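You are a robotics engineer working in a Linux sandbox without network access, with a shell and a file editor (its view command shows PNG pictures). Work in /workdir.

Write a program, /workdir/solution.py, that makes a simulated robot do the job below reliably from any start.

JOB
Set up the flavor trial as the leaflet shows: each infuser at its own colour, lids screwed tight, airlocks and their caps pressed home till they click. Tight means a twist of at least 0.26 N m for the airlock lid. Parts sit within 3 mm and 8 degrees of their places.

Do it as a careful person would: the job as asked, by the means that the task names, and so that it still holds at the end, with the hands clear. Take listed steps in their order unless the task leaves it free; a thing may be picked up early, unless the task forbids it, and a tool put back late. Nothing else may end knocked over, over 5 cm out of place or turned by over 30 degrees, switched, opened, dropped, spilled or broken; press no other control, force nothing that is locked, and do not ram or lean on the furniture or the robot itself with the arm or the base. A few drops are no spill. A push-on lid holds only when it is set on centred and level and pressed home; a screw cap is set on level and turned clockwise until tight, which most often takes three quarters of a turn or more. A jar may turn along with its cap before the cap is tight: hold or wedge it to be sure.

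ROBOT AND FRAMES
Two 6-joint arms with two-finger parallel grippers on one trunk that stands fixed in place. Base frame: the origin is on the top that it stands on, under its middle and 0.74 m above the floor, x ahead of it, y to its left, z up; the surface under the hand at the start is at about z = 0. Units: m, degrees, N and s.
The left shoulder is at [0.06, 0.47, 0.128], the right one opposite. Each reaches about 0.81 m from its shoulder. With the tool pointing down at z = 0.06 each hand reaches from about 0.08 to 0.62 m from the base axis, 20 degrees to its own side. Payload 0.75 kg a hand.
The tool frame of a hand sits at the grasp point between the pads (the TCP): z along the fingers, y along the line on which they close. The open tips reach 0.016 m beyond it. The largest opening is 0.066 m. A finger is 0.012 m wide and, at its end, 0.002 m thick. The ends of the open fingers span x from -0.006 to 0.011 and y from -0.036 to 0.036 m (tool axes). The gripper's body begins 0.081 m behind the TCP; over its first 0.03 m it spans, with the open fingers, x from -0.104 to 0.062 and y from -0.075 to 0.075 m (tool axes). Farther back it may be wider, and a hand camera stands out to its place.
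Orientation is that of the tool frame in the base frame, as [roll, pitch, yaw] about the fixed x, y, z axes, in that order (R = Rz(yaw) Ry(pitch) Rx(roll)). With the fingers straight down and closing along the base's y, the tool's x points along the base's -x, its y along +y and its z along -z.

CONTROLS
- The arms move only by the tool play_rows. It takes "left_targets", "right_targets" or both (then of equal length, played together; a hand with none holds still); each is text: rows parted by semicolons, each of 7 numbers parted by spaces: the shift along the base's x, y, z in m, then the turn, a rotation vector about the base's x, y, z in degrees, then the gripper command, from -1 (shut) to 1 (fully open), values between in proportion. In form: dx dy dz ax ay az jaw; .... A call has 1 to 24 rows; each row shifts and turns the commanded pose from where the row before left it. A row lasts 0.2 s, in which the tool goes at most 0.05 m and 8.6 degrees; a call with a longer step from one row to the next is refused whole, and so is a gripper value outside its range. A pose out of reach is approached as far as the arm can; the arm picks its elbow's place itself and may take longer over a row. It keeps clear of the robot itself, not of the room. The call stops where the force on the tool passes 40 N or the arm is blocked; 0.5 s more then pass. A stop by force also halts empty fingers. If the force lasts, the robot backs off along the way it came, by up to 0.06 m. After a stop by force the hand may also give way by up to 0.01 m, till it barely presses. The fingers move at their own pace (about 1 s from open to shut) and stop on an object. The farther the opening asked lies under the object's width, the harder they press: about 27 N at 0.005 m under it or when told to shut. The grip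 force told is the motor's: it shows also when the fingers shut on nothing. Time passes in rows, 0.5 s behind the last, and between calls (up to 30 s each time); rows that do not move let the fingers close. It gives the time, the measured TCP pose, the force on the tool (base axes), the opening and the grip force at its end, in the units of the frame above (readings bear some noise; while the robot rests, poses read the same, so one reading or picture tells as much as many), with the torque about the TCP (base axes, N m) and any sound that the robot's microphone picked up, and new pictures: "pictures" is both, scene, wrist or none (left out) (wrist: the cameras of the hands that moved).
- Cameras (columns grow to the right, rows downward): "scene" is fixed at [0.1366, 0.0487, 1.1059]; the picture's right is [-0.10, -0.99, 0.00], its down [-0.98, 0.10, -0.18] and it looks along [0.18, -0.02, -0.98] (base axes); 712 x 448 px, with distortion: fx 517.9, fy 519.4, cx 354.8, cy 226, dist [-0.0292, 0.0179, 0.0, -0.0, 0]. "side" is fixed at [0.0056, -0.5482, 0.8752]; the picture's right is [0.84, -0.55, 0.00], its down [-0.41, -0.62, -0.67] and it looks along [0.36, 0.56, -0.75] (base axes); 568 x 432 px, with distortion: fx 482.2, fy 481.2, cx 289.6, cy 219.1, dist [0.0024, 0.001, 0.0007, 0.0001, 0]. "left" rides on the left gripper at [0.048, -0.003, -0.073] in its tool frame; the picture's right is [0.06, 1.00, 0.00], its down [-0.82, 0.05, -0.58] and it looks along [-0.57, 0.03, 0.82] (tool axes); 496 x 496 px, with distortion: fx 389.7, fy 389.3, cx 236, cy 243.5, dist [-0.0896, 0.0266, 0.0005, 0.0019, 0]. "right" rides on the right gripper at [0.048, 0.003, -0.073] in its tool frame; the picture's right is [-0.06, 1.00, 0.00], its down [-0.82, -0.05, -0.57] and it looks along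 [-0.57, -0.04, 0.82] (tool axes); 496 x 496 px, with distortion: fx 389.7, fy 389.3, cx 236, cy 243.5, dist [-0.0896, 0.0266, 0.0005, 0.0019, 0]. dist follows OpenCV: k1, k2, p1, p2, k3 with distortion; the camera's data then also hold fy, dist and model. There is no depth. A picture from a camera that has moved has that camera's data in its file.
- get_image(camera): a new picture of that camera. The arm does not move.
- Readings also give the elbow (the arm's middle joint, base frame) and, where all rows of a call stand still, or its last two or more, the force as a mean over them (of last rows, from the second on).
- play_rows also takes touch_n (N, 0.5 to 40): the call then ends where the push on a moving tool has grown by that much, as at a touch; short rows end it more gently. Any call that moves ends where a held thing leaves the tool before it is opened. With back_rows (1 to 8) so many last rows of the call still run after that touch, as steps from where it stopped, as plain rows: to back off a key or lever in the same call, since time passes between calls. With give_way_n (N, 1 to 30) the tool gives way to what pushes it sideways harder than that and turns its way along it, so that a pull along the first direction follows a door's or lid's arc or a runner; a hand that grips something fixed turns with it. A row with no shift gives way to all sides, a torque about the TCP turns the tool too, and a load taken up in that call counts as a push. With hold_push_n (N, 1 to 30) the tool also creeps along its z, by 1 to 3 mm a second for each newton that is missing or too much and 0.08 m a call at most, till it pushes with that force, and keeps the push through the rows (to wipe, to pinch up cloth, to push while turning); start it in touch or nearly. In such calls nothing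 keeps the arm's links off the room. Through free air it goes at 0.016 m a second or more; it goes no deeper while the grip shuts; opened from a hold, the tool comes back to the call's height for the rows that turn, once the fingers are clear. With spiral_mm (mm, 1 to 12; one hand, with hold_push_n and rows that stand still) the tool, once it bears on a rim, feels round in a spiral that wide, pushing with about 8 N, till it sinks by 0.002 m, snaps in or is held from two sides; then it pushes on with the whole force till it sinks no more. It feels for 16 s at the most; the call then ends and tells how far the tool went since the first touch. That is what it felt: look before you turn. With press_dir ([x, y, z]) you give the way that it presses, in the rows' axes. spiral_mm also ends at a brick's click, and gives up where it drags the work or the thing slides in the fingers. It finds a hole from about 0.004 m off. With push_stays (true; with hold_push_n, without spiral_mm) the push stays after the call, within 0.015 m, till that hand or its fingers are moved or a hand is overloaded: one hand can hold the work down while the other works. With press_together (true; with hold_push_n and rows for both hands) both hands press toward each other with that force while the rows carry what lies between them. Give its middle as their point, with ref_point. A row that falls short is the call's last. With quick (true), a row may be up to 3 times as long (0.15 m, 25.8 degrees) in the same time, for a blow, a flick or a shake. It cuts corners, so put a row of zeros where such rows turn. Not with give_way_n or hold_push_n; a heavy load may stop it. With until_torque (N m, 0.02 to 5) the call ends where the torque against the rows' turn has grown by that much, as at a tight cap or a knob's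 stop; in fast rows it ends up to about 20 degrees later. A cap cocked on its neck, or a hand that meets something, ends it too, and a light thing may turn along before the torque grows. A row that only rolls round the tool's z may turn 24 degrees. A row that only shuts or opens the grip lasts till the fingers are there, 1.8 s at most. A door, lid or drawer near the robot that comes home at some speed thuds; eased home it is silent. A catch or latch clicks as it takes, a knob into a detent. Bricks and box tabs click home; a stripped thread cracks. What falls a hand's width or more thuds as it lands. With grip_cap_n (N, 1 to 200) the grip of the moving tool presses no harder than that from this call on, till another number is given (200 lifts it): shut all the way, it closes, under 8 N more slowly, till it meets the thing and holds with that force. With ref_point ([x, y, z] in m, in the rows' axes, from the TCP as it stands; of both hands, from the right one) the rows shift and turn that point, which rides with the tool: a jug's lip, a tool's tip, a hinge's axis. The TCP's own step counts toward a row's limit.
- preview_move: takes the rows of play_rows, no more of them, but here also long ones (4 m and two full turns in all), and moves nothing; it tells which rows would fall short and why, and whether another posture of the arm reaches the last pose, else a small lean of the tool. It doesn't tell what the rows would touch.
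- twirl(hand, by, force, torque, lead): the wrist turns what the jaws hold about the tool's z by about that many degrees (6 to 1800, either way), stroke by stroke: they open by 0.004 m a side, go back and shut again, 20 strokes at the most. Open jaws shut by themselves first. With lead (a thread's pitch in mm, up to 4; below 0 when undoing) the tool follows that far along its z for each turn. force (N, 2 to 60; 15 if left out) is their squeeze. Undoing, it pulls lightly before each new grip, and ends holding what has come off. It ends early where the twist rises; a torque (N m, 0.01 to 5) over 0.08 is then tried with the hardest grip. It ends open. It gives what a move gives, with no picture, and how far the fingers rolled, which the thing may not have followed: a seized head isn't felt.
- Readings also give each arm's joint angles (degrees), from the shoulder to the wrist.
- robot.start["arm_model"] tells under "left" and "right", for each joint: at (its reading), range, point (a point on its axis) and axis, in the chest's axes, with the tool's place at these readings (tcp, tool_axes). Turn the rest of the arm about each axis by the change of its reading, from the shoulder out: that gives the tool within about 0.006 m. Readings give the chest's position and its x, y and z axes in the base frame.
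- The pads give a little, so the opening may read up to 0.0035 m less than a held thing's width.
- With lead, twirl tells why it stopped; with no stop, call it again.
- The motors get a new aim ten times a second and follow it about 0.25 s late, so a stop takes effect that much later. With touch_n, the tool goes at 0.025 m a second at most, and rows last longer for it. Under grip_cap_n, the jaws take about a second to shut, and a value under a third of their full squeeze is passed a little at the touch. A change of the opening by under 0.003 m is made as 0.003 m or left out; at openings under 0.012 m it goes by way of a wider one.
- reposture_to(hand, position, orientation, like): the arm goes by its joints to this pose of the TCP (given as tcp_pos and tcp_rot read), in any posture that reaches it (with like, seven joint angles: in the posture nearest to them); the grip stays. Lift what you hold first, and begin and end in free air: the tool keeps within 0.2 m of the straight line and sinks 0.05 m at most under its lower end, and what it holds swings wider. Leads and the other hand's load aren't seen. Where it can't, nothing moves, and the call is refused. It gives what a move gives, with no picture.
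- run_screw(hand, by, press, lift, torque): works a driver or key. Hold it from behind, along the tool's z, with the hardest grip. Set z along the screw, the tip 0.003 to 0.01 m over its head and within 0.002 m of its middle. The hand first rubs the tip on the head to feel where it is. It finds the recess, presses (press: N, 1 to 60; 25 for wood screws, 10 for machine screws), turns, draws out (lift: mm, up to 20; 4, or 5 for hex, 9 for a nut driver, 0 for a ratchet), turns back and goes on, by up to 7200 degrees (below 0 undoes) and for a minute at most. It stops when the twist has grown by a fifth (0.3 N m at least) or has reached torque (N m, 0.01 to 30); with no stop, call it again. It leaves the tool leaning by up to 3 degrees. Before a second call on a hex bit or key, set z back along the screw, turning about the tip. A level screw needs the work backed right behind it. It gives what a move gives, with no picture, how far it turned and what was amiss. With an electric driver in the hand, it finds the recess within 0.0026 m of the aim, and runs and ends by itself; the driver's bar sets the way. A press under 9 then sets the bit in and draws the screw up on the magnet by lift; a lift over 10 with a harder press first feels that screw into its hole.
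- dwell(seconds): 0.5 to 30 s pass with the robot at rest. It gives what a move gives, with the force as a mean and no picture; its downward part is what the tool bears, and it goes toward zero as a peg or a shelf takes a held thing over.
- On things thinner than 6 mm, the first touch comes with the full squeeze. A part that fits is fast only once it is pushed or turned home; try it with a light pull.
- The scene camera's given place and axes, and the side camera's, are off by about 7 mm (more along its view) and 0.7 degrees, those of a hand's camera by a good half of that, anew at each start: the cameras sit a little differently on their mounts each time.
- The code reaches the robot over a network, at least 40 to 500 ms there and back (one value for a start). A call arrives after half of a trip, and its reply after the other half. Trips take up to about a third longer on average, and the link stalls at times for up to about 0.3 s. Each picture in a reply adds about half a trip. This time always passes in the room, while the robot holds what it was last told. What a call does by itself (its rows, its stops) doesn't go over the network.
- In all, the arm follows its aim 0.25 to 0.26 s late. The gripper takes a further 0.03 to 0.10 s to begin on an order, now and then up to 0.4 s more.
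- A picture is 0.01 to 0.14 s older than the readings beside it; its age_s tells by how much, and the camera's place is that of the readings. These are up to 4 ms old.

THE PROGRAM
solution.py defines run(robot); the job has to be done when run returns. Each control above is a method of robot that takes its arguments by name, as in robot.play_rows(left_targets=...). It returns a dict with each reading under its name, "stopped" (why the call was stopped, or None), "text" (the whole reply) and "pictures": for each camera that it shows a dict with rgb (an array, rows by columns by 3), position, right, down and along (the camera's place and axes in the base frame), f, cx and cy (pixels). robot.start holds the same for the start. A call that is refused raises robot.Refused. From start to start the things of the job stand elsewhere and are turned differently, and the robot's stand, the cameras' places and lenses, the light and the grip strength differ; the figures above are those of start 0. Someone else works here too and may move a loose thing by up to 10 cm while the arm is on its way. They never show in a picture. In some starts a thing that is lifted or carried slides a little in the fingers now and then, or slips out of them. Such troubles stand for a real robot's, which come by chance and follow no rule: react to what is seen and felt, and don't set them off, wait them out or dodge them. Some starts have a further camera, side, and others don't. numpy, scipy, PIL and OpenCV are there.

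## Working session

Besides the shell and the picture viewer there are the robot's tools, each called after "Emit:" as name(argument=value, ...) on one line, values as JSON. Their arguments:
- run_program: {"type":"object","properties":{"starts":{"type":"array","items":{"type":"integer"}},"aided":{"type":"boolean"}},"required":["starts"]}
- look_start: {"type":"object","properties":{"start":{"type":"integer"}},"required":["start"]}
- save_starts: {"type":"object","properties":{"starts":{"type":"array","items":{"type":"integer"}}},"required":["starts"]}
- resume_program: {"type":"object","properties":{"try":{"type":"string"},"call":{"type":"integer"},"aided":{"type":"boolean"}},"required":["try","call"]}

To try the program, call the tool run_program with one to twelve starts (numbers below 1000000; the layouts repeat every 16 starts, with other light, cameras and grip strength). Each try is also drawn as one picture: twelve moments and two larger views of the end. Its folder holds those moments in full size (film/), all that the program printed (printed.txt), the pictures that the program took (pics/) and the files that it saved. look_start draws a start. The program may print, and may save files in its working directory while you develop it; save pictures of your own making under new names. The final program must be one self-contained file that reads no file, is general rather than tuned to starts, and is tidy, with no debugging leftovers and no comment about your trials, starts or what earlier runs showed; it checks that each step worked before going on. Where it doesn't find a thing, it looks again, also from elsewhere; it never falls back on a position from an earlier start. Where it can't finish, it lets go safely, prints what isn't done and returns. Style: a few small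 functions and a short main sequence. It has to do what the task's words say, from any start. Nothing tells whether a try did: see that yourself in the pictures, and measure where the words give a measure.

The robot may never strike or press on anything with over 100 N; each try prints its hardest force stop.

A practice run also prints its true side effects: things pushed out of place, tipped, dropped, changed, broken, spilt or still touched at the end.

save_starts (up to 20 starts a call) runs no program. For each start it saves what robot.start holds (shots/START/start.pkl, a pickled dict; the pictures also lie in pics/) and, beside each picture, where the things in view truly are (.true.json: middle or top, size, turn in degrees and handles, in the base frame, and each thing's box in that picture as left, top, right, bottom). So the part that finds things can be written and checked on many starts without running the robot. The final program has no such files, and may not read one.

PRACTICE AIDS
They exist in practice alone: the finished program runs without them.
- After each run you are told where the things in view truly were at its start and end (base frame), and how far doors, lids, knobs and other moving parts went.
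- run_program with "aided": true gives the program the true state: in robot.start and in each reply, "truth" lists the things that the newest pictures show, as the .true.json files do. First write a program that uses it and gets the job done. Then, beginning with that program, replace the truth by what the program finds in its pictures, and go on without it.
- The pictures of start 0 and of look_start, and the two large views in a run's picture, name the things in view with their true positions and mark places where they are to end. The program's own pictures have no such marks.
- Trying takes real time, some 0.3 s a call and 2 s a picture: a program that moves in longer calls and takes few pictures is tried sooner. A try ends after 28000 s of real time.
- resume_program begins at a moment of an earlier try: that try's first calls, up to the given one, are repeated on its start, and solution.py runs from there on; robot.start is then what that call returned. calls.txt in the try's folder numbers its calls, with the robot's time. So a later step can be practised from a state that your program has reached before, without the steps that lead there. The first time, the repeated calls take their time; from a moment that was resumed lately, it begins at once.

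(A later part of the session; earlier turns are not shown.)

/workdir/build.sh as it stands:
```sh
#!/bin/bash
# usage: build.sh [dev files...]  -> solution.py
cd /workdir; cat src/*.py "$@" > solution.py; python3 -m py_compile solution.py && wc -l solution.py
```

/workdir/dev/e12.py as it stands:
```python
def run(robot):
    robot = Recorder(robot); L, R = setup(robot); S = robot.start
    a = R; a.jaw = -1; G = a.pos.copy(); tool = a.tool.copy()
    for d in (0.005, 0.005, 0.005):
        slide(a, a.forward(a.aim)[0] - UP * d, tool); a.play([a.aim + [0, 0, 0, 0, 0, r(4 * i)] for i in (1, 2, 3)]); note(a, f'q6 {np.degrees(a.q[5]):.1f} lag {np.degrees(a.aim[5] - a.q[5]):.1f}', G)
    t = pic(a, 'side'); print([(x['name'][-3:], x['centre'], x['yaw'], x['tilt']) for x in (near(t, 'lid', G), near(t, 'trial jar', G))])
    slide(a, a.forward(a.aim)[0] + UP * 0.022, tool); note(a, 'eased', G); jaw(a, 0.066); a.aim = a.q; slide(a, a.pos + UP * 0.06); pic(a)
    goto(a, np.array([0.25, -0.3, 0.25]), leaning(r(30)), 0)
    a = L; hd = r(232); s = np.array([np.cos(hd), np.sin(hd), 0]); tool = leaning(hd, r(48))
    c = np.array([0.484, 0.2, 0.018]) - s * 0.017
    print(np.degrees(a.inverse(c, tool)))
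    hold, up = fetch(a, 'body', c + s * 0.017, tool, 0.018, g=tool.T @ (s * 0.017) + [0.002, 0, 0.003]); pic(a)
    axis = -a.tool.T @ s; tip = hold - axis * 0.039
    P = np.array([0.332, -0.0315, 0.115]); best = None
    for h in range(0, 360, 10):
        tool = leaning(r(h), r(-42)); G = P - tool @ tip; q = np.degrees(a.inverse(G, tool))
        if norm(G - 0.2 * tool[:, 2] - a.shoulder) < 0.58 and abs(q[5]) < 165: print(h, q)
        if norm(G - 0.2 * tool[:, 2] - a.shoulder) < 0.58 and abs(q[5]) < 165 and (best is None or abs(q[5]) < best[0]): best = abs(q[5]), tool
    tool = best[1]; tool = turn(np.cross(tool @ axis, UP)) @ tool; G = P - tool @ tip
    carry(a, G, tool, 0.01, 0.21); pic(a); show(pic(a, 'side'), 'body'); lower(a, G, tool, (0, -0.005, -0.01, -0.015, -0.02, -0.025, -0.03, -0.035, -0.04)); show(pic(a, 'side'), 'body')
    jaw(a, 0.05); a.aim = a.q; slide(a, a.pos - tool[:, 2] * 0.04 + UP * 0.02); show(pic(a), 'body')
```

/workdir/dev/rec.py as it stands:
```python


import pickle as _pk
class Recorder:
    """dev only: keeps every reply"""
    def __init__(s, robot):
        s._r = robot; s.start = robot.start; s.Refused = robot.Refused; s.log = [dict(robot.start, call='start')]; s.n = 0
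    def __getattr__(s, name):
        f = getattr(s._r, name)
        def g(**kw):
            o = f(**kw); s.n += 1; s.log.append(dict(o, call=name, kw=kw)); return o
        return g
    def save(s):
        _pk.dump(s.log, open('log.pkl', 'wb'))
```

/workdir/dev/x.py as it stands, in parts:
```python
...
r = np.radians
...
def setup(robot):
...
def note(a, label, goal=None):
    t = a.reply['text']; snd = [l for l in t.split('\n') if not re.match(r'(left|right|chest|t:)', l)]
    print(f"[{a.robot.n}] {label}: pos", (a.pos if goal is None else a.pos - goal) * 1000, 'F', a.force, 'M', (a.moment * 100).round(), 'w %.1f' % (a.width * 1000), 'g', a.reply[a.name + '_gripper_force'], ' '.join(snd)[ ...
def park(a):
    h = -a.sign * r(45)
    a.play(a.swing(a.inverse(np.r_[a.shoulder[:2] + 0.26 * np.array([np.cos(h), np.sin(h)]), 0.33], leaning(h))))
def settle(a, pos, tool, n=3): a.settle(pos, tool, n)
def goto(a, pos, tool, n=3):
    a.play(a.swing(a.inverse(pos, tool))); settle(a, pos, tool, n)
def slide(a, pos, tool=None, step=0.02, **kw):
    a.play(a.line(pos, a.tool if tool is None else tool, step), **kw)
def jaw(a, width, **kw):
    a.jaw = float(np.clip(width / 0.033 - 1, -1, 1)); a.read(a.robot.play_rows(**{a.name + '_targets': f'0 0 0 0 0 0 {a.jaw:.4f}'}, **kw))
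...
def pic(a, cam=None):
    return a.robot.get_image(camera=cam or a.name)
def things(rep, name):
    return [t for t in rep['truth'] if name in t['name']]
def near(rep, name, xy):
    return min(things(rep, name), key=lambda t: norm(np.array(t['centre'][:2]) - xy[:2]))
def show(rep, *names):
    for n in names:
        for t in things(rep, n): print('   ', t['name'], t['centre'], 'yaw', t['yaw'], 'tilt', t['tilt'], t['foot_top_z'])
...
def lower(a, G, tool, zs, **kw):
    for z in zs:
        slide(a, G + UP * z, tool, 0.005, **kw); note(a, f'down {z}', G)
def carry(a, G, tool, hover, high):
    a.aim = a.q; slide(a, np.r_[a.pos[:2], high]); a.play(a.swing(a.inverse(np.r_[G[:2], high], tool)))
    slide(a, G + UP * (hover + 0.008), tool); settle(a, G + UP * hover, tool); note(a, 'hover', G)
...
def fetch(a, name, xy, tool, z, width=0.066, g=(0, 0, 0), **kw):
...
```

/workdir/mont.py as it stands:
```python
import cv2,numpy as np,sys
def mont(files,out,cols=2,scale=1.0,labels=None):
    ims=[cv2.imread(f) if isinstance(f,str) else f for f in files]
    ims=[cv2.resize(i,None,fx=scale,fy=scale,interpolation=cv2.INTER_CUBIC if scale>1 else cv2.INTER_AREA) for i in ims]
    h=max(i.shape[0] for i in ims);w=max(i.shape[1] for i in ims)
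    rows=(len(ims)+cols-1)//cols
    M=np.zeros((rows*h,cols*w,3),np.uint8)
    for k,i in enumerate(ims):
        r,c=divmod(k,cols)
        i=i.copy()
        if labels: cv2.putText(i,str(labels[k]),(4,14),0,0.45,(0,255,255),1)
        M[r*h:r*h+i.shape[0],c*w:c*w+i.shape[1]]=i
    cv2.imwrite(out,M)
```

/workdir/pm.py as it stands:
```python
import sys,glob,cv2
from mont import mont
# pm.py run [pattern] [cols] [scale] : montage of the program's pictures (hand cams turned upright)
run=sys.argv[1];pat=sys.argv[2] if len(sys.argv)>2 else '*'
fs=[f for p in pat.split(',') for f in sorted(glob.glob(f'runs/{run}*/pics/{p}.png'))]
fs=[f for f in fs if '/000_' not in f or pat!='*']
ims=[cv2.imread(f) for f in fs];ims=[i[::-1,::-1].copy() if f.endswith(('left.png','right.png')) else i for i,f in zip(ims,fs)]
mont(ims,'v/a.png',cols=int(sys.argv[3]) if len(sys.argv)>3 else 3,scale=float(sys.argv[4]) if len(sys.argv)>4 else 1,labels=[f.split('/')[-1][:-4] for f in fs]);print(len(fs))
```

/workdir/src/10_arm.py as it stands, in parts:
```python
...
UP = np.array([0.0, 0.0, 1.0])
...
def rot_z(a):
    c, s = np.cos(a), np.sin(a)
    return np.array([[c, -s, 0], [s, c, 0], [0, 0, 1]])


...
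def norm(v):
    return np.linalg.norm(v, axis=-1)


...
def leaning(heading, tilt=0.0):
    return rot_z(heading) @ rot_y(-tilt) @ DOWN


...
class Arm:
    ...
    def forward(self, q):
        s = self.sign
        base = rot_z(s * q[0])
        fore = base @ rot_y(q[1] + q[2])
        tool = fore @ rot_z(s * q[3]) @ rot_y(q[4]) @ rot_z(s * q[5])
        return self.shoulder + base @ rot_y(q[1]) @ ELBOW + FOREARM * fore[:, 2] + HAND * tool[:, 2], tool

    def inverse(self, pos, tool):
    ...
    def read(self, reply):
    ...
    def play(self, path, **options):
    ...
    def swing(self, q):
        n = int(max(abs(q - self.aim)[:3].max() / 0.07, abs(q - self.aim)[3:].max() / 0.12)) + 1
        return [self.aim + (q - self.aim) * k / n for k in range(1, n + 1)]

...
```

View /workdir/v/a.png

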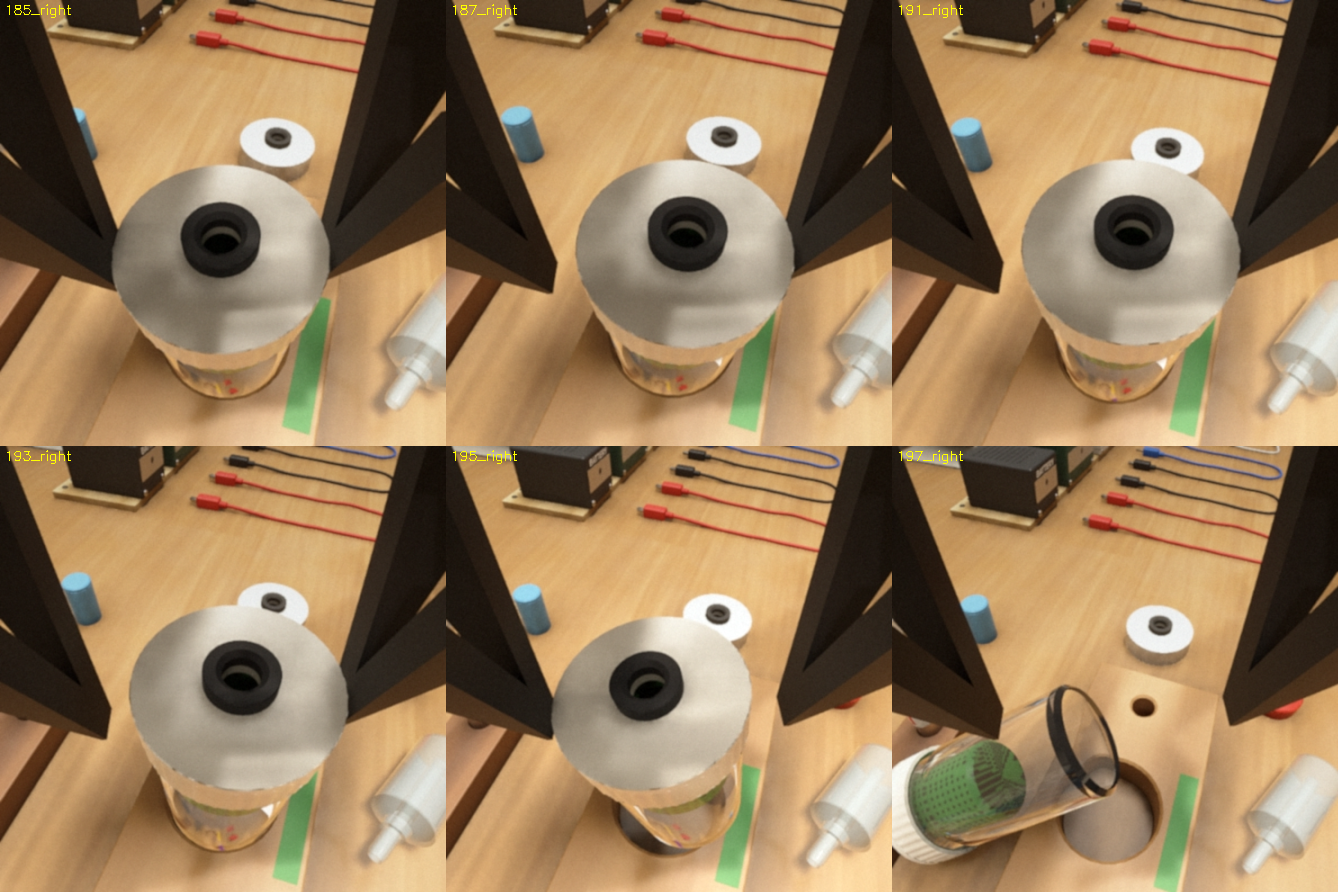

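```bash
cd /workdir && cat > dev/e13.py <<'EOF'
def run(robot):
    robot = Recorder(robot); L, R = setup(robot); S = robot.start
    a = R; a.jaw = -1; P = np.array([0.3315, -0.0315, 0])
    def tr(): t = pic(a, 'side'); print([(x['name'][-3:], x['centre'], x['yaw'], x['tilt']) for x in (near(t, 'lid', P), near(t, 'trial jar', P))])
    slide(a, a.pos + UP * 0.012); jaw(a, 0.066); a.aim = a.q; slide(a, a.pos + UP * 0.03); tr()
    tool = leaning(r(80)); a.aim = a.q; a.play(a.swing(a.inverse(P + UP * 0.15, tool))); settle(a, P + UP * 0.135, tool)
    for z in (0.12, 0.112, 0.104, 0.096, 0.088):
        slide(a, P + UP * z, tool); jaw(a, 0); note(a, f'grip {z}', P); jaw(a, 0.066)
    slide(a, P + UP * 0.135, tool); settle(a, P + UP * 0.125, tool); G = P + UP * 0.106; slide(a, G, tool); jaw(a, 0); note(a, 'grip', G); pic(a)
    for d in (0.015, 0.006, 0.006, 0.006):
        p, t = a.forward(a.aim); slide(a, p - UP * d, t); a.play([a.aim + [0, 0, 0, 0, 0, r(4 * i)] for i in (1, 2, 3)]); note(a, f'q6 {np.degrees(a.q[5]):.1f} lag {np.degrees(a.aim[5] - a.q[5]):.1f}', G)
    tr(); a.play([a.q]); note(a, 'eased', G); jaw(a, 0.066); note(a, 'open', G); pic(a); slide(a, a.pos + UP * 0.04); tr()
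EOF
./build.sh dev/rec.py dev/x.py dev/e13.py
```

```text
209 solution.py
```

Emit:
resume_program(try="017_start16", call=141, aided=true)

```text
start 16: the program ran to its end; ended at 246 s after 44 calls; force stops 0; side effects: none; picture: runs/020_start16/film.png
truly, at the start (base frame, m): jar holder middle [0.33, 0.04, 0.017], turned -90.0 degrees; trial jar middle [0.13, 0.026, 0.048], turned -160.0 degrees; ginger infuser middle [0.456, 0.291, 0.024], turned 6.0 degrees; airlock bell middle [0.479, -0.149, 0.019], turned 88.0 degrees; trial jar middle [0.384, 0.421, 0.048], turned -169.0 degrees; berry infuser middle [0.279, 0.444, 0.024], turned 23.0 degrees; airlock bell middle [0.524, -0.013, 0.019], turned 76.0 degrees; trial jar middle [0.489, 0.406, 0.048], turned -41.0 degrees; mint infuser middle [0.343, 0.323, 0.024], turned -74.0 degrees; airlock bell middle [0.092, -0.085, 0.019], turned 157.0 degrees; stick thermometer middle [0.455, -0.05, 0.067], turned -90.0 degrees; airlock lid middle [0.232, -0.248, 0.011], turned 132.0 degrees; airlock body middle [0.407, 0.162, 0.018], turned -157.0 degrees; airlock cap middle [0.235, 0.197, 0.006], turned 169.0 degrees; airlock lid middle [0.337, -0.193, 0.011], turned -29.0 degrees; airlock body middle [0.484, 0.2, 0.018], turned 142.0 degrees
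truly, at the end (base frame, m): jar holder middle [0.327, 0.039, 0.017], turned -91.0 degrees; trial jar middle [0.329, -0.034, 0.056], turned 3.0 degrees; ginger infuser middle [0.456, 0.291, 0.024], turned 6.0 degrees; airlock bell middle [0.479, -0.149, 0.019], turned 88.0 degrees; trial jar middle [0.384, 0.421, 0.048], turned -169.0 degrees; berry infuser middle [0.279, 0.444, 0.024], turned 23.0 degrees; airlock bell middle [0.524, -0.013, 0.019], turned 76.0 degrees; trial jar middle [0.489, 0.406, 0.048], turned -41.0 degrees; mint infuser middle [0.329, -0.034, 0.083], turned 82.0 degrees; airlock bell middle [0.092, -0.085, 0.019], turned 157.0 degrees; stick thermometer middle [0.455, -0.05, 0.067], turned -90.0 degrees; airlock lid middle [0.329, -0.034, 0.103], turned -122.0 degrees; airlock body middle [0.407, 0.162, 0.018], turned -157.0 degrees; airlock cap middle [0.235, 0.197, 0.006], turned 169.0 degrees; airlock lid middle [0.337, -0.193, 0.011], turned -29.0 degrees; airlock body middle [0.484, 0.2, 0.018], turned 142.0 degrees
[('lid', [0.329, -0.033, 0.103], -74.0, 0), ('jar', [0.329, -0.033, 0.056], 50.0, 0)]
[10] grip 0.12: pos [ -1.1  -0.3 122. ] F [ 0.1 -1.9  4.7] M [-7.  8. 14.] w 55.4 g 31.1 
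[13] grip 0.112: pos [ -1.4  -0.9 112.8] F [-1.4 -3.7  2.3] M [ 9. -3. -2.] w 54.2 g 31.0 
[16] grip 0.104: pos [ -1.3  -0.8 105.6] F [-0.4 -1.   4.2] M [-2.  7. -5.] w 54.2 g 30.7 
[19] grip 0.096: pos [-1.4 -1.3 97.7] F [0.2 0.1 5.4] M [-5.  9. -1.] w 52.5 g 31.1 
[22] grip 0.088: pos [-1.2 -2.  88.6] F [0.4 0.  3.3] M [ 8.  2. -7.] w 52.2 g 30.8 
[29] grip: pos [-1.6 -1.8 -0.5] F [ -5.8 -10.    0.1] M [20. -9.  8.] w 54.2 g 31.4 
[32] q6 -9.9 lag 0.1: pos [-0.2 -0.7 -1.1] F [-1.2 -4.1 12.9] M [ 5.  4. 35.] w 54.2 g 30.7 
[34] q6 2.1 lag 0.1: pos [ 0.8 -0.9 -2.6] F [ 2.6  1.3 19.9] M [-21.  15.  43.] w 54.2 g 31.5 
[36] q6 14.2 lag 0.0: pos [ 1.  -0.6 -8.4] F [-1.5 -5.9 17.9] M [ 4. 12. 45.] w 52.5 g 30.5 
[38] q6 26.5 lag -0.2: pos [ 2.  -0.8 -8.6] F [ -3.3 -10.9  20.9] M [11.  4. 52.] w 52.5 g 30.7 
[('lid', [0.329, -0.033, 0.103], -122.0, 0), ('jar', [0.329, -0.033, 0.056], 3.0, 0)]
[40] eased: pos [ 0.7 -0.  -8. ] F [-0.1 -0.4 -4.4] M [26. -3.  4.] w 52.5 g 30.6 
[41] open: pos [ 0.2 -1.6 -7. ] F [-0.3 -3.  -5.1] M [12.  2. 13.] w 66.1 g 0.0 
[('lid', [0.329, -0.034, 0.103], -122.0, 0), ('jar', [0.329, -0.034, 0.056], 3.0, 0)]
```

```bash
cd /workdir
tail -1 runs/020_start16/calls.txt | cut -c1-100; python3 - <<'EOF'
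s=open('/workdir/dev/e12.py').read()
i=s.index("    a = R; a.jaw");j=s.index("    goto(a, np.array([0.25, -0.3")
s=s[:i]+"    a = R; slide(a, a.pos + UP * 0.04)\n"+s[j:]
s=s.replace("P = np.array([0.332, -0.0315, 0.115])","P = np.array([0.329, -0.034, 0.115])").replace("        if norm(G - 0.2 * tool[:, 2] - a.shoulder) < 0.58 and abs(q[5]) < 165: print(h, q)\n","")
s=s.replace("    jaw(a, 0.05); a.aim","    a.play([a.q]); jaw(a, 0.05); a.aim")
open('/workdir/dev/e12.py','w').write(s)
EOF
./build.sh dev/rec.py dev/x.py dev/e12.py
```

```text
185 245.6 s get_image
213 solution.py
```

Emit:
resume_program(try="020_start16", call=185, aided=true)

```text
start 16: the program ran to its end; ended at 289 s after 32 calls; force stops 0; side effects: none; picture: runs/021_start16/film.png
truly, at the start (base frame, m): jar holder middle [0.33, 0.04, 0.017], turned -90.0 degrees; trial jar middle [0.13, 0.026, 0.048], turned -160.0 degrees; ginger infuser middle [0.456, 0.291, 0.024], turned 6.0 degrees; airlock bell middle [0.479, -0.149, 0.019], turned 88.0 degrees; trial jar middle [0.384, 0.421, 0.048], turned -169.0 degrees; berry infuser middle [0.279, 0.444, 0.024], turned 23.0 degrees; airlock bell middle [0.524, -0.013, 0.019], turned 76.0 degrees; trial jar middle [0.489, 0.406, 0.048], turned -41.0 degrees; mint infuser middle [0.343, 0.323, 0.024], turned -74.0 degrees; airlock bell middle [0.092, -0.085, 0.019], turned 157.0 degrees; stick thermometer middle [0.455, -0.05, 0.067], turned -90.0 degrees; airlock lid middle [0.232, -0.248, 0.011], turned 132.0 degrees; airlock body middle [0.407, 0.162, 0.018], turned -157.0 degrees; airlock cap middle [0.235, 0.197, 0.006], turned 169.0 degrees; airlock lid middle [0.337, -0.193, 0.011], turned -29.0 degrees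; airlock body middle [0.484, 0.2, 0.018], turned 142.0 degrees
truly, at the end (base frame, m): jar holder middle [0.327, 0.039, 0.017], turned -91.0 degrees; trial jar middle [0.329, -0.034, 0.056], turned 4.0 degrees; ginger infuser middle [0.455, 0.291, 0.024], turned 6.0 degrees; airlock bell middle [0.479, -0.149, 0.019], turned 88.0 degrees; trial jar middle [0.384, 0.421, 0.048], turned -169.0 degrees; berry infuser middle [0.279, 0.444, 0.024], turned 23.0 degrees; airlock bell middle [0.524, -0.013, 0.019], turned 76.0 degrees; trial jar middle [0.489, 0.406, 0.048], turned -41.0 degrees; mint infuser middle [0.329, -0.034, 0.083], turned 83.0 degrees; airlock bell middle [0.092, -0.085, 0.019], turned 157.0 degrees; stick thermometer middle [0.455, -0.05, 0.067], turned -90.0 degrees; airlock lid middle [0.329, -0.034, 0.103], turned -121.0 degrees; airlock body middle [0.407, 0.162, 0.018], turned -157.0 degrees; airlock cap middle [0.235, 0.197, 0.006], turned 169.0 degrees; airlock lid middle [0.337, -0.193, 0.011], turned -29.0 degrees; airlock body middle [0.329, -0.034, 0.137], turned -161.0 degrees
[  14.9   50.5   63.2   43.1   89.9 -122.7]
[8] at grasp: pos [0.2 0.4 5.3] F [0.4 1.1 3.1] M [ 8. 17. -2.] w 65.8 g 0.1 
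[9] gripped: pos [-0.6  0.5  2.6] F [-4.5  1.   1.3] M [ 4. -5. 19.] w 34.5 g 30.3 
[16] hover: pos [0.6 1.1 9.6] F [  3.9 -16.3   2.4] M [15. -7. -4.] w 34.5 g 30.8 
    airlock body [0.407, 0.162, 0.018] yaw -157.0 tilt 90 [0.0, 0.036]
    airlock body [0.328, -0.034, 0.165] yaw -161.0 tilt 3 [0.125, 0.205]
[19] down 0: pos [ 0.1  1.2 -1.4] F [  5.5 -20.4   2.6] M [15.  2.  4.] w 34.5 g 30.5 
[20] down -0.005: pos [ 0.5  0.5 -3.8] F [  5.2 -19.7   3.8] M [17.  9. -2.] w 34.5 g 30.4 
[21] down -0.01: pos [ 0.5  1.2 -7.8] F [  3.8 -16.9   3.2] M [14. -5.  2.] w 34.5 g 30.5 
[22] down -0.015: pos [  0.3   0.8 -12.1] F [  4.  -15.3   2.8] M [14. -2. -5.] w 34.5 g 30.5 
[23] down -0.02: pos [  1.    0.5 -17.6] F [  5.  -18.7   3.9] M [ 4.  6. -2.] w 34.5 g 30.8 
[24] down -0.025: pos [  1.   1. -18.] F [  4.5 -16.5   6.7] M [ 8.  8. -2.] w 34.2 g 29.9 
[25] down -0.03: pos [  1.1   1.  -18. ] F [  2.8 -10.6   7.4] M [9. 4. 4.] w 34.2 g 30.2 
[26] down -0.035: pos [  2.3   1.5 -18.6] F [  1.5 -10.6  12.9] M [26. 16.  6.] w 34.2 g 30.4 
[27] down -0.04: pos [  2.5   1.9 -18.8] F [ 1.6 -9.1 14.8] M [32. 20.  3.] w 34.2 g 30.4 
    airlock body [0.407, 0.162, 0.018] yaw -157.0 tilt 90 [0.0, 0.036]
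    airlock body [0.33, -0.034, 0.137] yaw -161.0 tilt 0 [0.098, 0.176]
    airlock body [0.407, 0.162, 0.018] yaw -157.0 tilt 90 [0.0, 0.036]
    airlock body [0.329, -0.034, 0.137] yaw -161.0 tilt 0 [0.098, 0.176]
```

```bash
cd /workdir && sed -n '211,217p' runs/021_start16/calls.txt | cut -c1-100; python3 pm.py 021 '*left' 3 0.8; cat > dev/e13.py <<'EOF'
def run(robot):
    robot = Recorder(robot); L, R = setup(robot); S = robot.start
    a = L; a.jaw = -1; G = a.pos.copy(); tool = a.tool.copy()
    for k in range(6):
        p, t = a.forward(a.aim); slide(a, p - UP * 0.006, t); note(a, 'press', G)
    show(pic(a, 'side'), 'body'); print(a.reply['text'])
EOF
./build.sh dev/rec.py dev/x.py dev/e13.py
```

```text
211 284.0 s play_rows
212 285.1 s play_rows
213 285.2 s get_image
214 286.2 s play_rows
215 287.3 s play_rows
216 288.6 s play_rows
217 288.8 s get_image
3
203 solution.py
```

Emit:
resume_program(try="021_start16", call=212, aided=true)

```text
start 16: the program ran to its end; ended at 291 s after 7 calls; force stops 0; side effects: trial lock is still touched; picture: runs/022_start16/film.png
truly, at the start (base frame, m): jar holder middle [0.33, 0.04, 0.017], turned -90.0 degrees; trial jar middle [0.13, 0.026, 0.048], turned -160.0 degrees; ginger infuser middle [0.456, 0.291, 0.024], turned 6.0 degrees; airlock bell middle [0.479, -0.149, 0.019], turned 88.0 degrees; trial jar middle [0.384, 0.421, 0.048], turned -169.0 degrees; berry infuser middle [0.279, 0.444, 0.024], turned 23.0 degrees; airlock bell middle [0.524, -0.013, 0.019], turned 76.0 degrees; trial jar middle [0.489, 0.406, 0.048], turned -41.0 degrees; mint infuser middle [0.343, 0.323, 0.024], turned -74.0 degrees; airlock bell middle [0.092, -0.085, 0.019], turned 157.0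 degrees; stick thermometer middle [0.455, -0.05, 0.067], turned -90.0 degrees; airlock lid middle [0.232, -0.248, 0.011], turned 132.0 degrees; airlock body middle [0.407, 0.162, 0.018], turned -157.0 degrees; airlock cap middle [0.235, 0.197, 0.006], turned 169.0 degrees; airlock lid middle [0.337, -0.193, 0.011], turned -29.0 degrees; airlock body middle [0.484, 0.2, 0.018], turned 142.0 degrees
truly, at the end (base frame, m): jar holder middle [0.327, 0.039, 0.017], turned -91.0 degrees; trial jar middle [0.33, -0.034, 0.056], turned 4.0 degrees; ginger infuser middle [0.455, 0.291, 0.024], turned 6.0 degrees; airlock bell middle [0.479, -0.149, 0.019], turned 88.0 degrees; trial jar middle [0.384, 0.421, 0.048], turned -169.0 degrees; berry infuser middle [0.279, 0.444, 0.024], turned 23.0 degrees; airlock bell middle [0.524, -0.013, 0.019], turned 76.0 degrees; trial jar middle [0.489, 0.406, 0.048], turned -41.0 degrees; airlock bell middle [0.092, -0.085, 0.019], turned 157.0 degrees; stick thermometer middle [0.455, -0.05, 0.067], turned -90.0 degrees; airlock lid middle [0.33, -0.034, 0.103], turned -120.0 degrees; airlock body middle [0.407, 0.162, 0.018], turned -157.0 degrees; airlock cap middle [0.235, 0.197, 0.006], turned 169.0 degrees; airlock lid middle [0.337, -0.193, 0.011], turned -29.0 degrees; airlock body middle [0.331, -0.034, 0.136], turned -159.0 degrees; airlock cap middle [0.232, 0.125, 0.006], turned -116.0 degrees
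[1] press: pos [ 0.4  0.1 -0.3] F [ 0.7 -4.2 19.5] M [22. 10.  7.] w 34.2 g 29.9 
[2] press: pos [ 1.3  0.5 -1.7] F [-0.4 -5.6 22.5] M [41. 14. 11.] w 34.2 g 30.0 heard: snap
[3] press: pos [ 2.   0.4 -4.8] F [-0.2 -3.5 25. ] M [53. 12.  6.] w 34.2 g 30.9 
[4] press: pos [ 2.2  0.3 -9.1] F [-1.8  0.1 23.8] M [51. 12.  9.] w 34.2 g 30.5 
[5] press: pos [  2.8   0.4 -15.3] F [-0.3  0.4 24.7] M [51. 12.  9.] w 34.2 g 30.3 
[6] press: pos [  3.7   0.4 -16.3] F [-0.2 -5.3 30.1] M [70. 16. 15.] w 34.2 g 30.0 
    airlock body [0.407, 0.162, 0.018] yaw -157.0 tilt 90 [0.0, 0.036]
    airlock body [0.331, -0.034, 0.136] yaw -159.0 tilt 1 [0.097, 0.176]
t: 290.5
left_tcp_pos: [0.3231, -0.0407, 0.1382]
left_tcp_rot: [175.5, -46.0, 10.8]
left_ft_force: [-0.2, -5.3, 30.1]
left_moment: [0.7, 0.16, 0.15]
left_grip_width: 0.0342
left_gripper_force: 30.0
left_joint angles: [77.1, 40.1, 0.0, 58.1, -46.8, 78.4, -85.5]
left_elbow: [0.113, 0.2371, 0.319]
right_tcp_pos: [0.2434, -0.2971, 0.2648]
right_tcp_rot: [176.9, -0.5, -152.9]
right_ft_force: [1.9, 1.9, 0.3]
right_moment: [-0.04, 0.01, -0.04]
right_grip_width: 0.0661
right_gripper_force: 0.1
right_joint angles: [40.8, -20.1, 0.0, 103.6, 3.2, 96.3, 14.0]
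right_elbow: [0.0239, -0.5009, 0.4301]
left joints allow a turn about the tool's z of: [90.0, -260.0]
chest position: [0.0002, 0.0001, 0.128]
chest axes: [[1.0, 0.0, 0.0003], [0.0, 1.0, 0.0], [-0.0003, 0.0, 1.0]]
```

View /workdir/v/a.png

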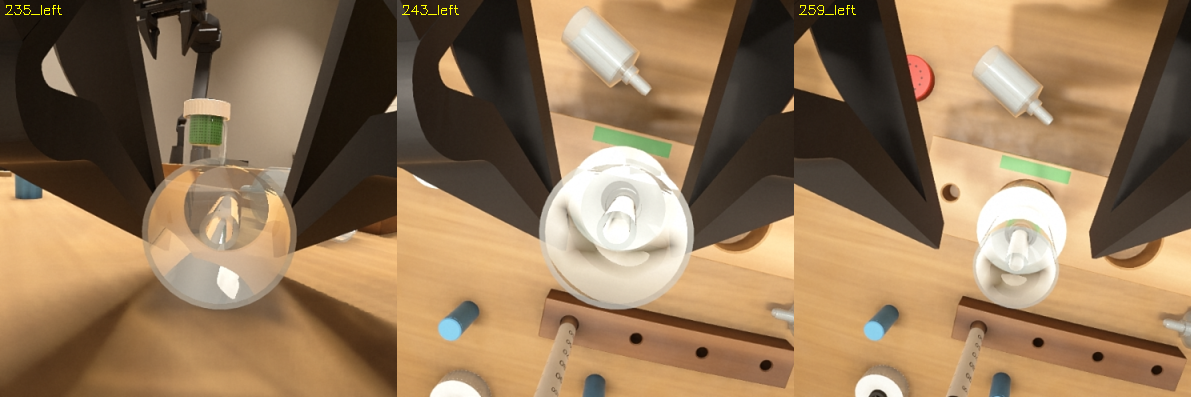

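```bash
cd /workdir
cat > dev/e13.py <<'EOF'
def run(robot):
    robot = Recorder(robot); L, R = setup(robot); S = robot.start
    a = L; a.jaw = -1
    slide(a, a.pos + UP * 0.03); jaw(a, 0.05); a.aim = a.q; slide(a, a.pos - a.tool[:, 2] * 0.04 + UP * 0.03); t = pic(a); show(t, 'body')
    P = np.r_[near(t, 'body', a.pos)['centre'][:2], 0]
    slide(a, a.pos + UP * 0.06); goto(a, np.array([0.25, 0.3, 0.28]), leaning(r(-30)), 0)
    a = R; tool = leaning(r(37)); g = (0.002, 0, 0.012)
    hold, up = fetch(a, 'bell', [0.479, -0.149], tool, 0.033, width=0.04, g=g); pic(a)
    tool = leaning(r(58), r(10)); t2 = leaning(r(58), r(0)); 
    print(up)
    tool = leaning(r(58)); G = P + UP * (0.176 + 0.033) - tool @ hold; print(norm(G - 0.2 * tool[:, 2] - a.shoulder))
    carry(a, G, tool, 0.008, 0.22); pic(a); lower(a, G, tool, (-0.005, -0.015, -0.024, -0.028)); show(pic(a, 'side'), 'bell')
    jaw(a, 0.027); a.aim = a.q; slide(a, a.pos + UP * 0.03); show(pic(a), 'bell'); jaw(a, 0.066)
    goto(a, np.array([0.25, -0.2, 0.22]), leaning(r(50)), 0); park(a)
    a = L; tool = leaning(r(-55), r(20)); g = (0.002, 0, 0.010)
    hold, up = fetch(a, 'cap', [0.235, 0.197], tool, 0.010, g=g); pic(a)
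    tool = leaning(r(-62), r(20)); G = P + UP * (0.176 + 0.010) - tool @ hold
    carry(a, G, tool, 0.008, 0.22); pic(a); lower(a, G, tool, (0, -0.004, -0.008, -0.012, -0.016, -0.02)); show(pic(a, 'side'), 'cap')
    a.play([a.q]); jaw(a, 0.06); a.aim = a.q; slide(a, a.pos + UP * 0.03); show(pic(a), 'cap')
EOF
./build.sh dev/rec.py dev/x.py dev/e13.py
```

```text
216 solution.py
```

Emit:
resume_program(try="022_start16", call=214, aided=true)

```text
start 16: the program ran to its end; ended at 370 s after 59 calls; force stops 0; side effects: none; picture: runs/023_start16/film.png
truly, at the start (base frame, m): jar holder middle [0.33, 0.04, 0.017], turned -90.0 degrees; trial jar middle [0.13, 0.026, 0.048], turned -160.0 degrees; ginger infuser middle [0.456, 0.291, 0.024], turned 6.0 degrees; airlock bell middle [0.479, -0.149, 0.019], turned 88.0 degrees; trial jar middle [0.384, 0.421, 0.048], turned -169.0 degrees; berry infuser middle [0.279, 0.444, 0.024], turned 23.0 degrees; airlock bell middle [0.524, -0.013, 0.019], turned 76.0 degrees; trial jar middle [0.489, 0.406, 0.048], turned -41.0 degrees; mint infuser middle [0.343, 0.323, 0.024], turned -74.0 degrees; airlock bell middle [0.092, -0.085, 0.019], turned 157.0 degrees; stick thermometer middle [0.455, -0.05, 0.067], turned -90.0 degrees; airlock lid middle [0.232, -0.248, 0.011], turned 132.0 degrees; airlock body middle [0.407, 0.162, 0.018], turned -157.0 degrees; airlock cap middle [0.235, 0.197, 0.006], turned 169.0 degrees; airlock lid middle [0.337, -0.193, 0.011], turned -29.0 degrees; airlock body middle [0.484, 0.2, 0.018], turned 142.0 degrees
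truly, at the end (base frame, m): jar holder middle [0.324, 0.04, 0.017], turned -91.0 degrees; trial jar middle [0.321, -0.031, 0.06], turned 14.0 degrees; ginger infuser middle [0.455, 0.291, 0.024], turned 6.0 degrees; airlock bell middle [0.384, -0.011, 0.01], turned 13.0 degrees; trial jar middle [0.384, 0.421, 0.048], turned -169.0 degrees; berry infuser middle [0.279, 0.444, 0.024], turned 23.0 degrees; airlock bell middle [0.524, -0.013, 0.019], turned 76.0 degrees; trial jar middle [0.489, 0.406, 0.048], turned -41.0 degrees; mint infuser middle [0.318, -0.031, 0.087], turned 93.0 degrees; airlock bell middle [0.092, -0.085, 0.019], turned 157.0 degrees; stick thermometer middle [0.455, -0.05, 0.067], turned -90.0 degrees; airlock lid middle [0.315, -0.031, 0.107], turned -111.0 degrees; airlock body middle [0.407, 0.162, 0.018], turned -157.0 degrees; airlock cap middle [0.417, -0.074, 0.016], turned 150.0 degrees; airlock lid middle [0.337, -0.193, 0.011], turned -29.0 degrees; airlock body middle [0.31, -0.03, 0.14], turned -150.0 degrees
    airlock body [0.407, 0.162, 0.018] yaw -157.0 tilt 90 [0.0, 0.036]
    airlock body [0.328, -0.031, 0.136] yaw -158.0 tilt 0 [0.097, 0.175]
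[12] at grasp: pos [-1.2 -0.6 -0.2] F [1.7 0.4 3.7] M [-8. -1.  2.] w 40.0 g 0.0 
[13] gripped: pos [-2.  -0.4 -2.2] F [-2.1 -2.8  2.7] M [11. -8. 10.] w 19.7 g 31.4 
[ 0.  0. -1.]
0.5908110366955153
[19] hover: pos [-0.2  0.3  8. ] F [12.7 18.3  6.8] M [-10.   4.  11.] w 19.7 g 30.9 
[21] down -0.005: pos [-1.1 -1.4  5.8] F [ 9.3 13.3 11.4] M [-3.  6.  6.] w 19.4 g 31.1 
[22] down -0.015: pos [-1.3 -2.   5.3] F [ 7.2  9.5 14.8] M [-5.  4.  5.] w 19.4 g 30.9 
[23] down -0.024: pos [-0.9 -1.9  4.4] F [ 3.4  3.3 14.3] M [  9. -17.  -6.] w 19.4 g 30.7 
[24] down -0.028: pos [-0.8 -1.5  4. ] F [ 6.4  7.2 20.7] M [ -4.  -5. -10.] w 19.1 g 31.2 
    airlock bell [0.328, -0.028, 0.2] yaw 104.0 tilt 2 [0.182, 0.219]
    airlock bell [0.524, -0.013, 0.019] yaw 76.0 tilt 0 [0.0, 0.037]
    airlock bell [0.092, -0.085, 0.019] yaw 157.0 tilt 0 [0.0, 0.037]
    airlock bell [0.436, -0.024, 0.032] yaw 115.0 tilt 88 [0.018, 0.046]
    airlock bell [0.524, -0.013, 0.019] yaw 76.0 tilt 0 [0.0, 0.037]
    airlock bell [0.092, -0.085, 0.019] yaw 157.0 tilt 0 [0.0, 0.037]
[39] at grasp: pos [-0.8  0.4 -1.1] F [ 2.  -1.5  4.9] M [ 9.  7. -2.] w 65.8 g 0.1 
[40] gripped: pos [-0.2  1.  -1.6] F [ 3.6 -1.6  4.1] M [12. 22. -5.] w 40.6 g 31.1 
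[47] hover: pos [-0.8 -0.3  9.2] F [ 6.1 -9.5  2.6] M [ 11.  12. -10.] w 40.6 g 31.3 
[49] down 0: pos [-0.3 -0.8  4.8] F [  7.7 -13.4   7.6] M [ 14.  10. -10.] w 40.6 g 31.0 
[50] down -0.004: pos [ 0.  -1.2  4.5] F [  7.  -13.3   8.4] M [ 17.  11. -10.] w 40.6 g 30.5 
[51] down -0.008: pos [ 0.  -1.2  4.4] F [  6.4 -11.4   8.6] M [ 16.  12. -14.] w 40.6 g 30.7 
[52] down -0.012: pos [ 0.2 -1.3  3.9] F [  7.1 -10.   10.8] M [ 21.   7. -10.] w 40.6 g 30.8 
[53] down -0.016: pos [ 0.3 -2.3  3.8] F [ 5.9 -9.6 12.1] M [ 17.   7. -10.] w 40.6 g 30.3 
[54] down -0.02: pos [ 0.3 -2.4  3.6] F [ 4.9 -9.8 13.3] M [ 15.  12. -11.] w 40.6 g 30.7 
    airlock cap [0.327, -0.034, 0.186] yaw 163.0 tilt 1 [0.179, 0.193]
    airlock cap [0.417, -0.074, 0.016] yaw 150.0 tilt 145 [-0.005, 0.038]
```

```bash
cd /workdir && python3 pm.py 023 '*left,*right' 4 0.8; python3 - <<'EOF'
import cv2,glob
from mont import mont
fs=sorted(glob.glob('/workdir/runs/023_start16/pics/*side.png'));print([f[-12:] for f in fs])
mont([cv2.imread(f)[60:220,150:330] for f in fs],'/workdir/v/b.png',cols=4,scale=2.2)
EOF
```

```text
7
['270_side.png', '285_side.png', '299_side.png', '317_side.png']
```

View /workdir/v/a.png

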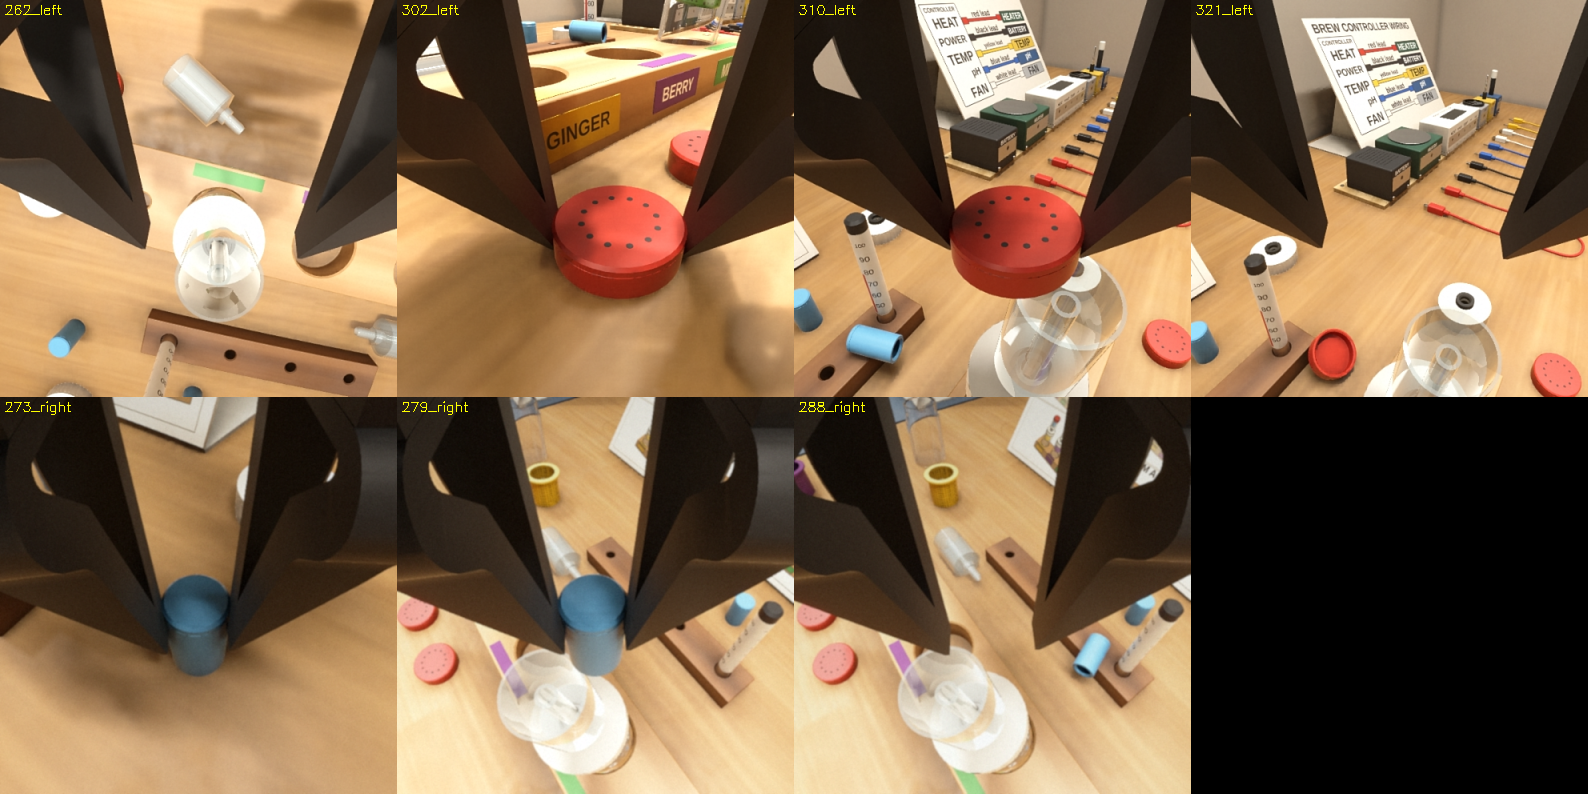

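View /workdir/v/b.png

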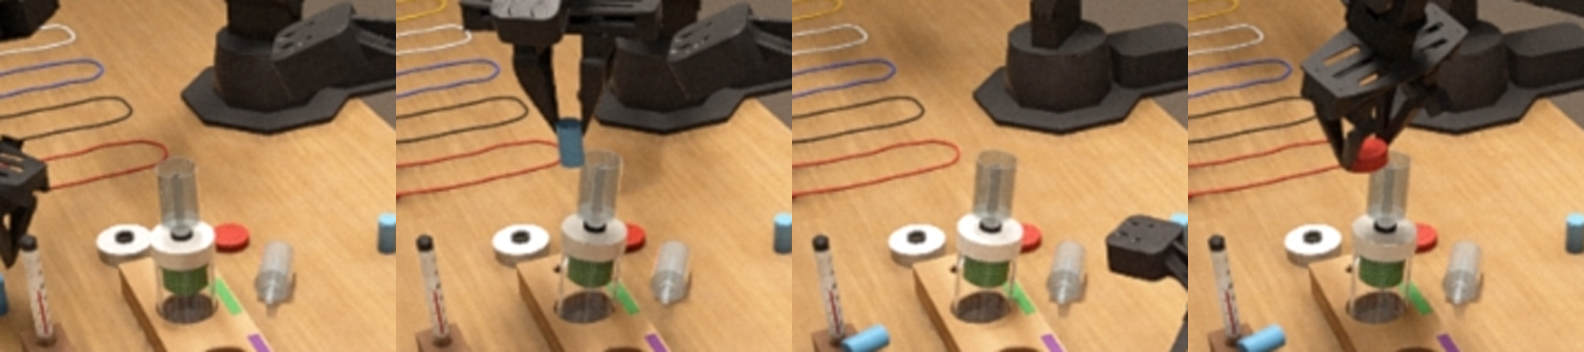

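```bash
cd /workdir && python3 - <<'EOF'
s=open('/workdir/dev/e13.py').read()
s=s.replace("tool = leaning(r(37)); g","tool = leaning(r(37), r(18)); g").replace("    tool = leaning(r(58), r(10)); t2 = leaning(r(58), r(0)); \n    print(up)\n","").replace("tool = leaning(r(58)); G","tool = leaning(r(58), r(18)); G").replace("0.008, 0.22)","0.008, 0.26)")
s+='''    jaw(a, 0); tool = leaning(r(-62), r(15)); G = P + UP * 0.18 - tool @ [0.002, 0, 0.016]; settle(a, G + UP * 0.012, tool); lower(a, G, tool, (0, -0.01, -0.02, -0.028, -0.034, -0.04)); show(pic(a, 'side'), 'cap')
    slide(a, G + UP * 0.04, tool); jaw(a, 0.066); pic(a); goto(a, np.array([0.25, 0.3, 0.28]), leaning(r(-30)), 0)
    a = R; tool = leaning(r(47), r(22)); g = (0.002, 0, 0.003); goto(a, np.array([0.35, -0.25, 0.26]), tool, 0)
    hold, up = fetch(a, 'thermo', [0.455, -0.05], tool, 0.115, width=0.04, g=g); pic(a); H = things(pic(a, 'side'), 'holder')[0]
    P = np.array([*H['centre'][:2], 0]) + rot_z(r(H['yaw'])) @ [0.1393, 0.0042, 0]
    tool = leaning(r(95), r(22)); G = P + UP * 0.112 - tool @ hold
    carry(a, G, tool, 0.042, 0.18); pic(a); lower(a, G, tool, (0.03, 0.02, 0.01, 0.005, 0, -0.005)); a.play([a.q]); jaw(a, 0.04); slide(a, a.pos - tool[:, 2] * 0.05); show(pic(a), 'thermo')
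'''
open('/workdir/dev/e13.py','w').write(s)
EOF
./build.sh dev/rec.py dev/x.py dev/e13.py
```

```text
221 solution.py
```

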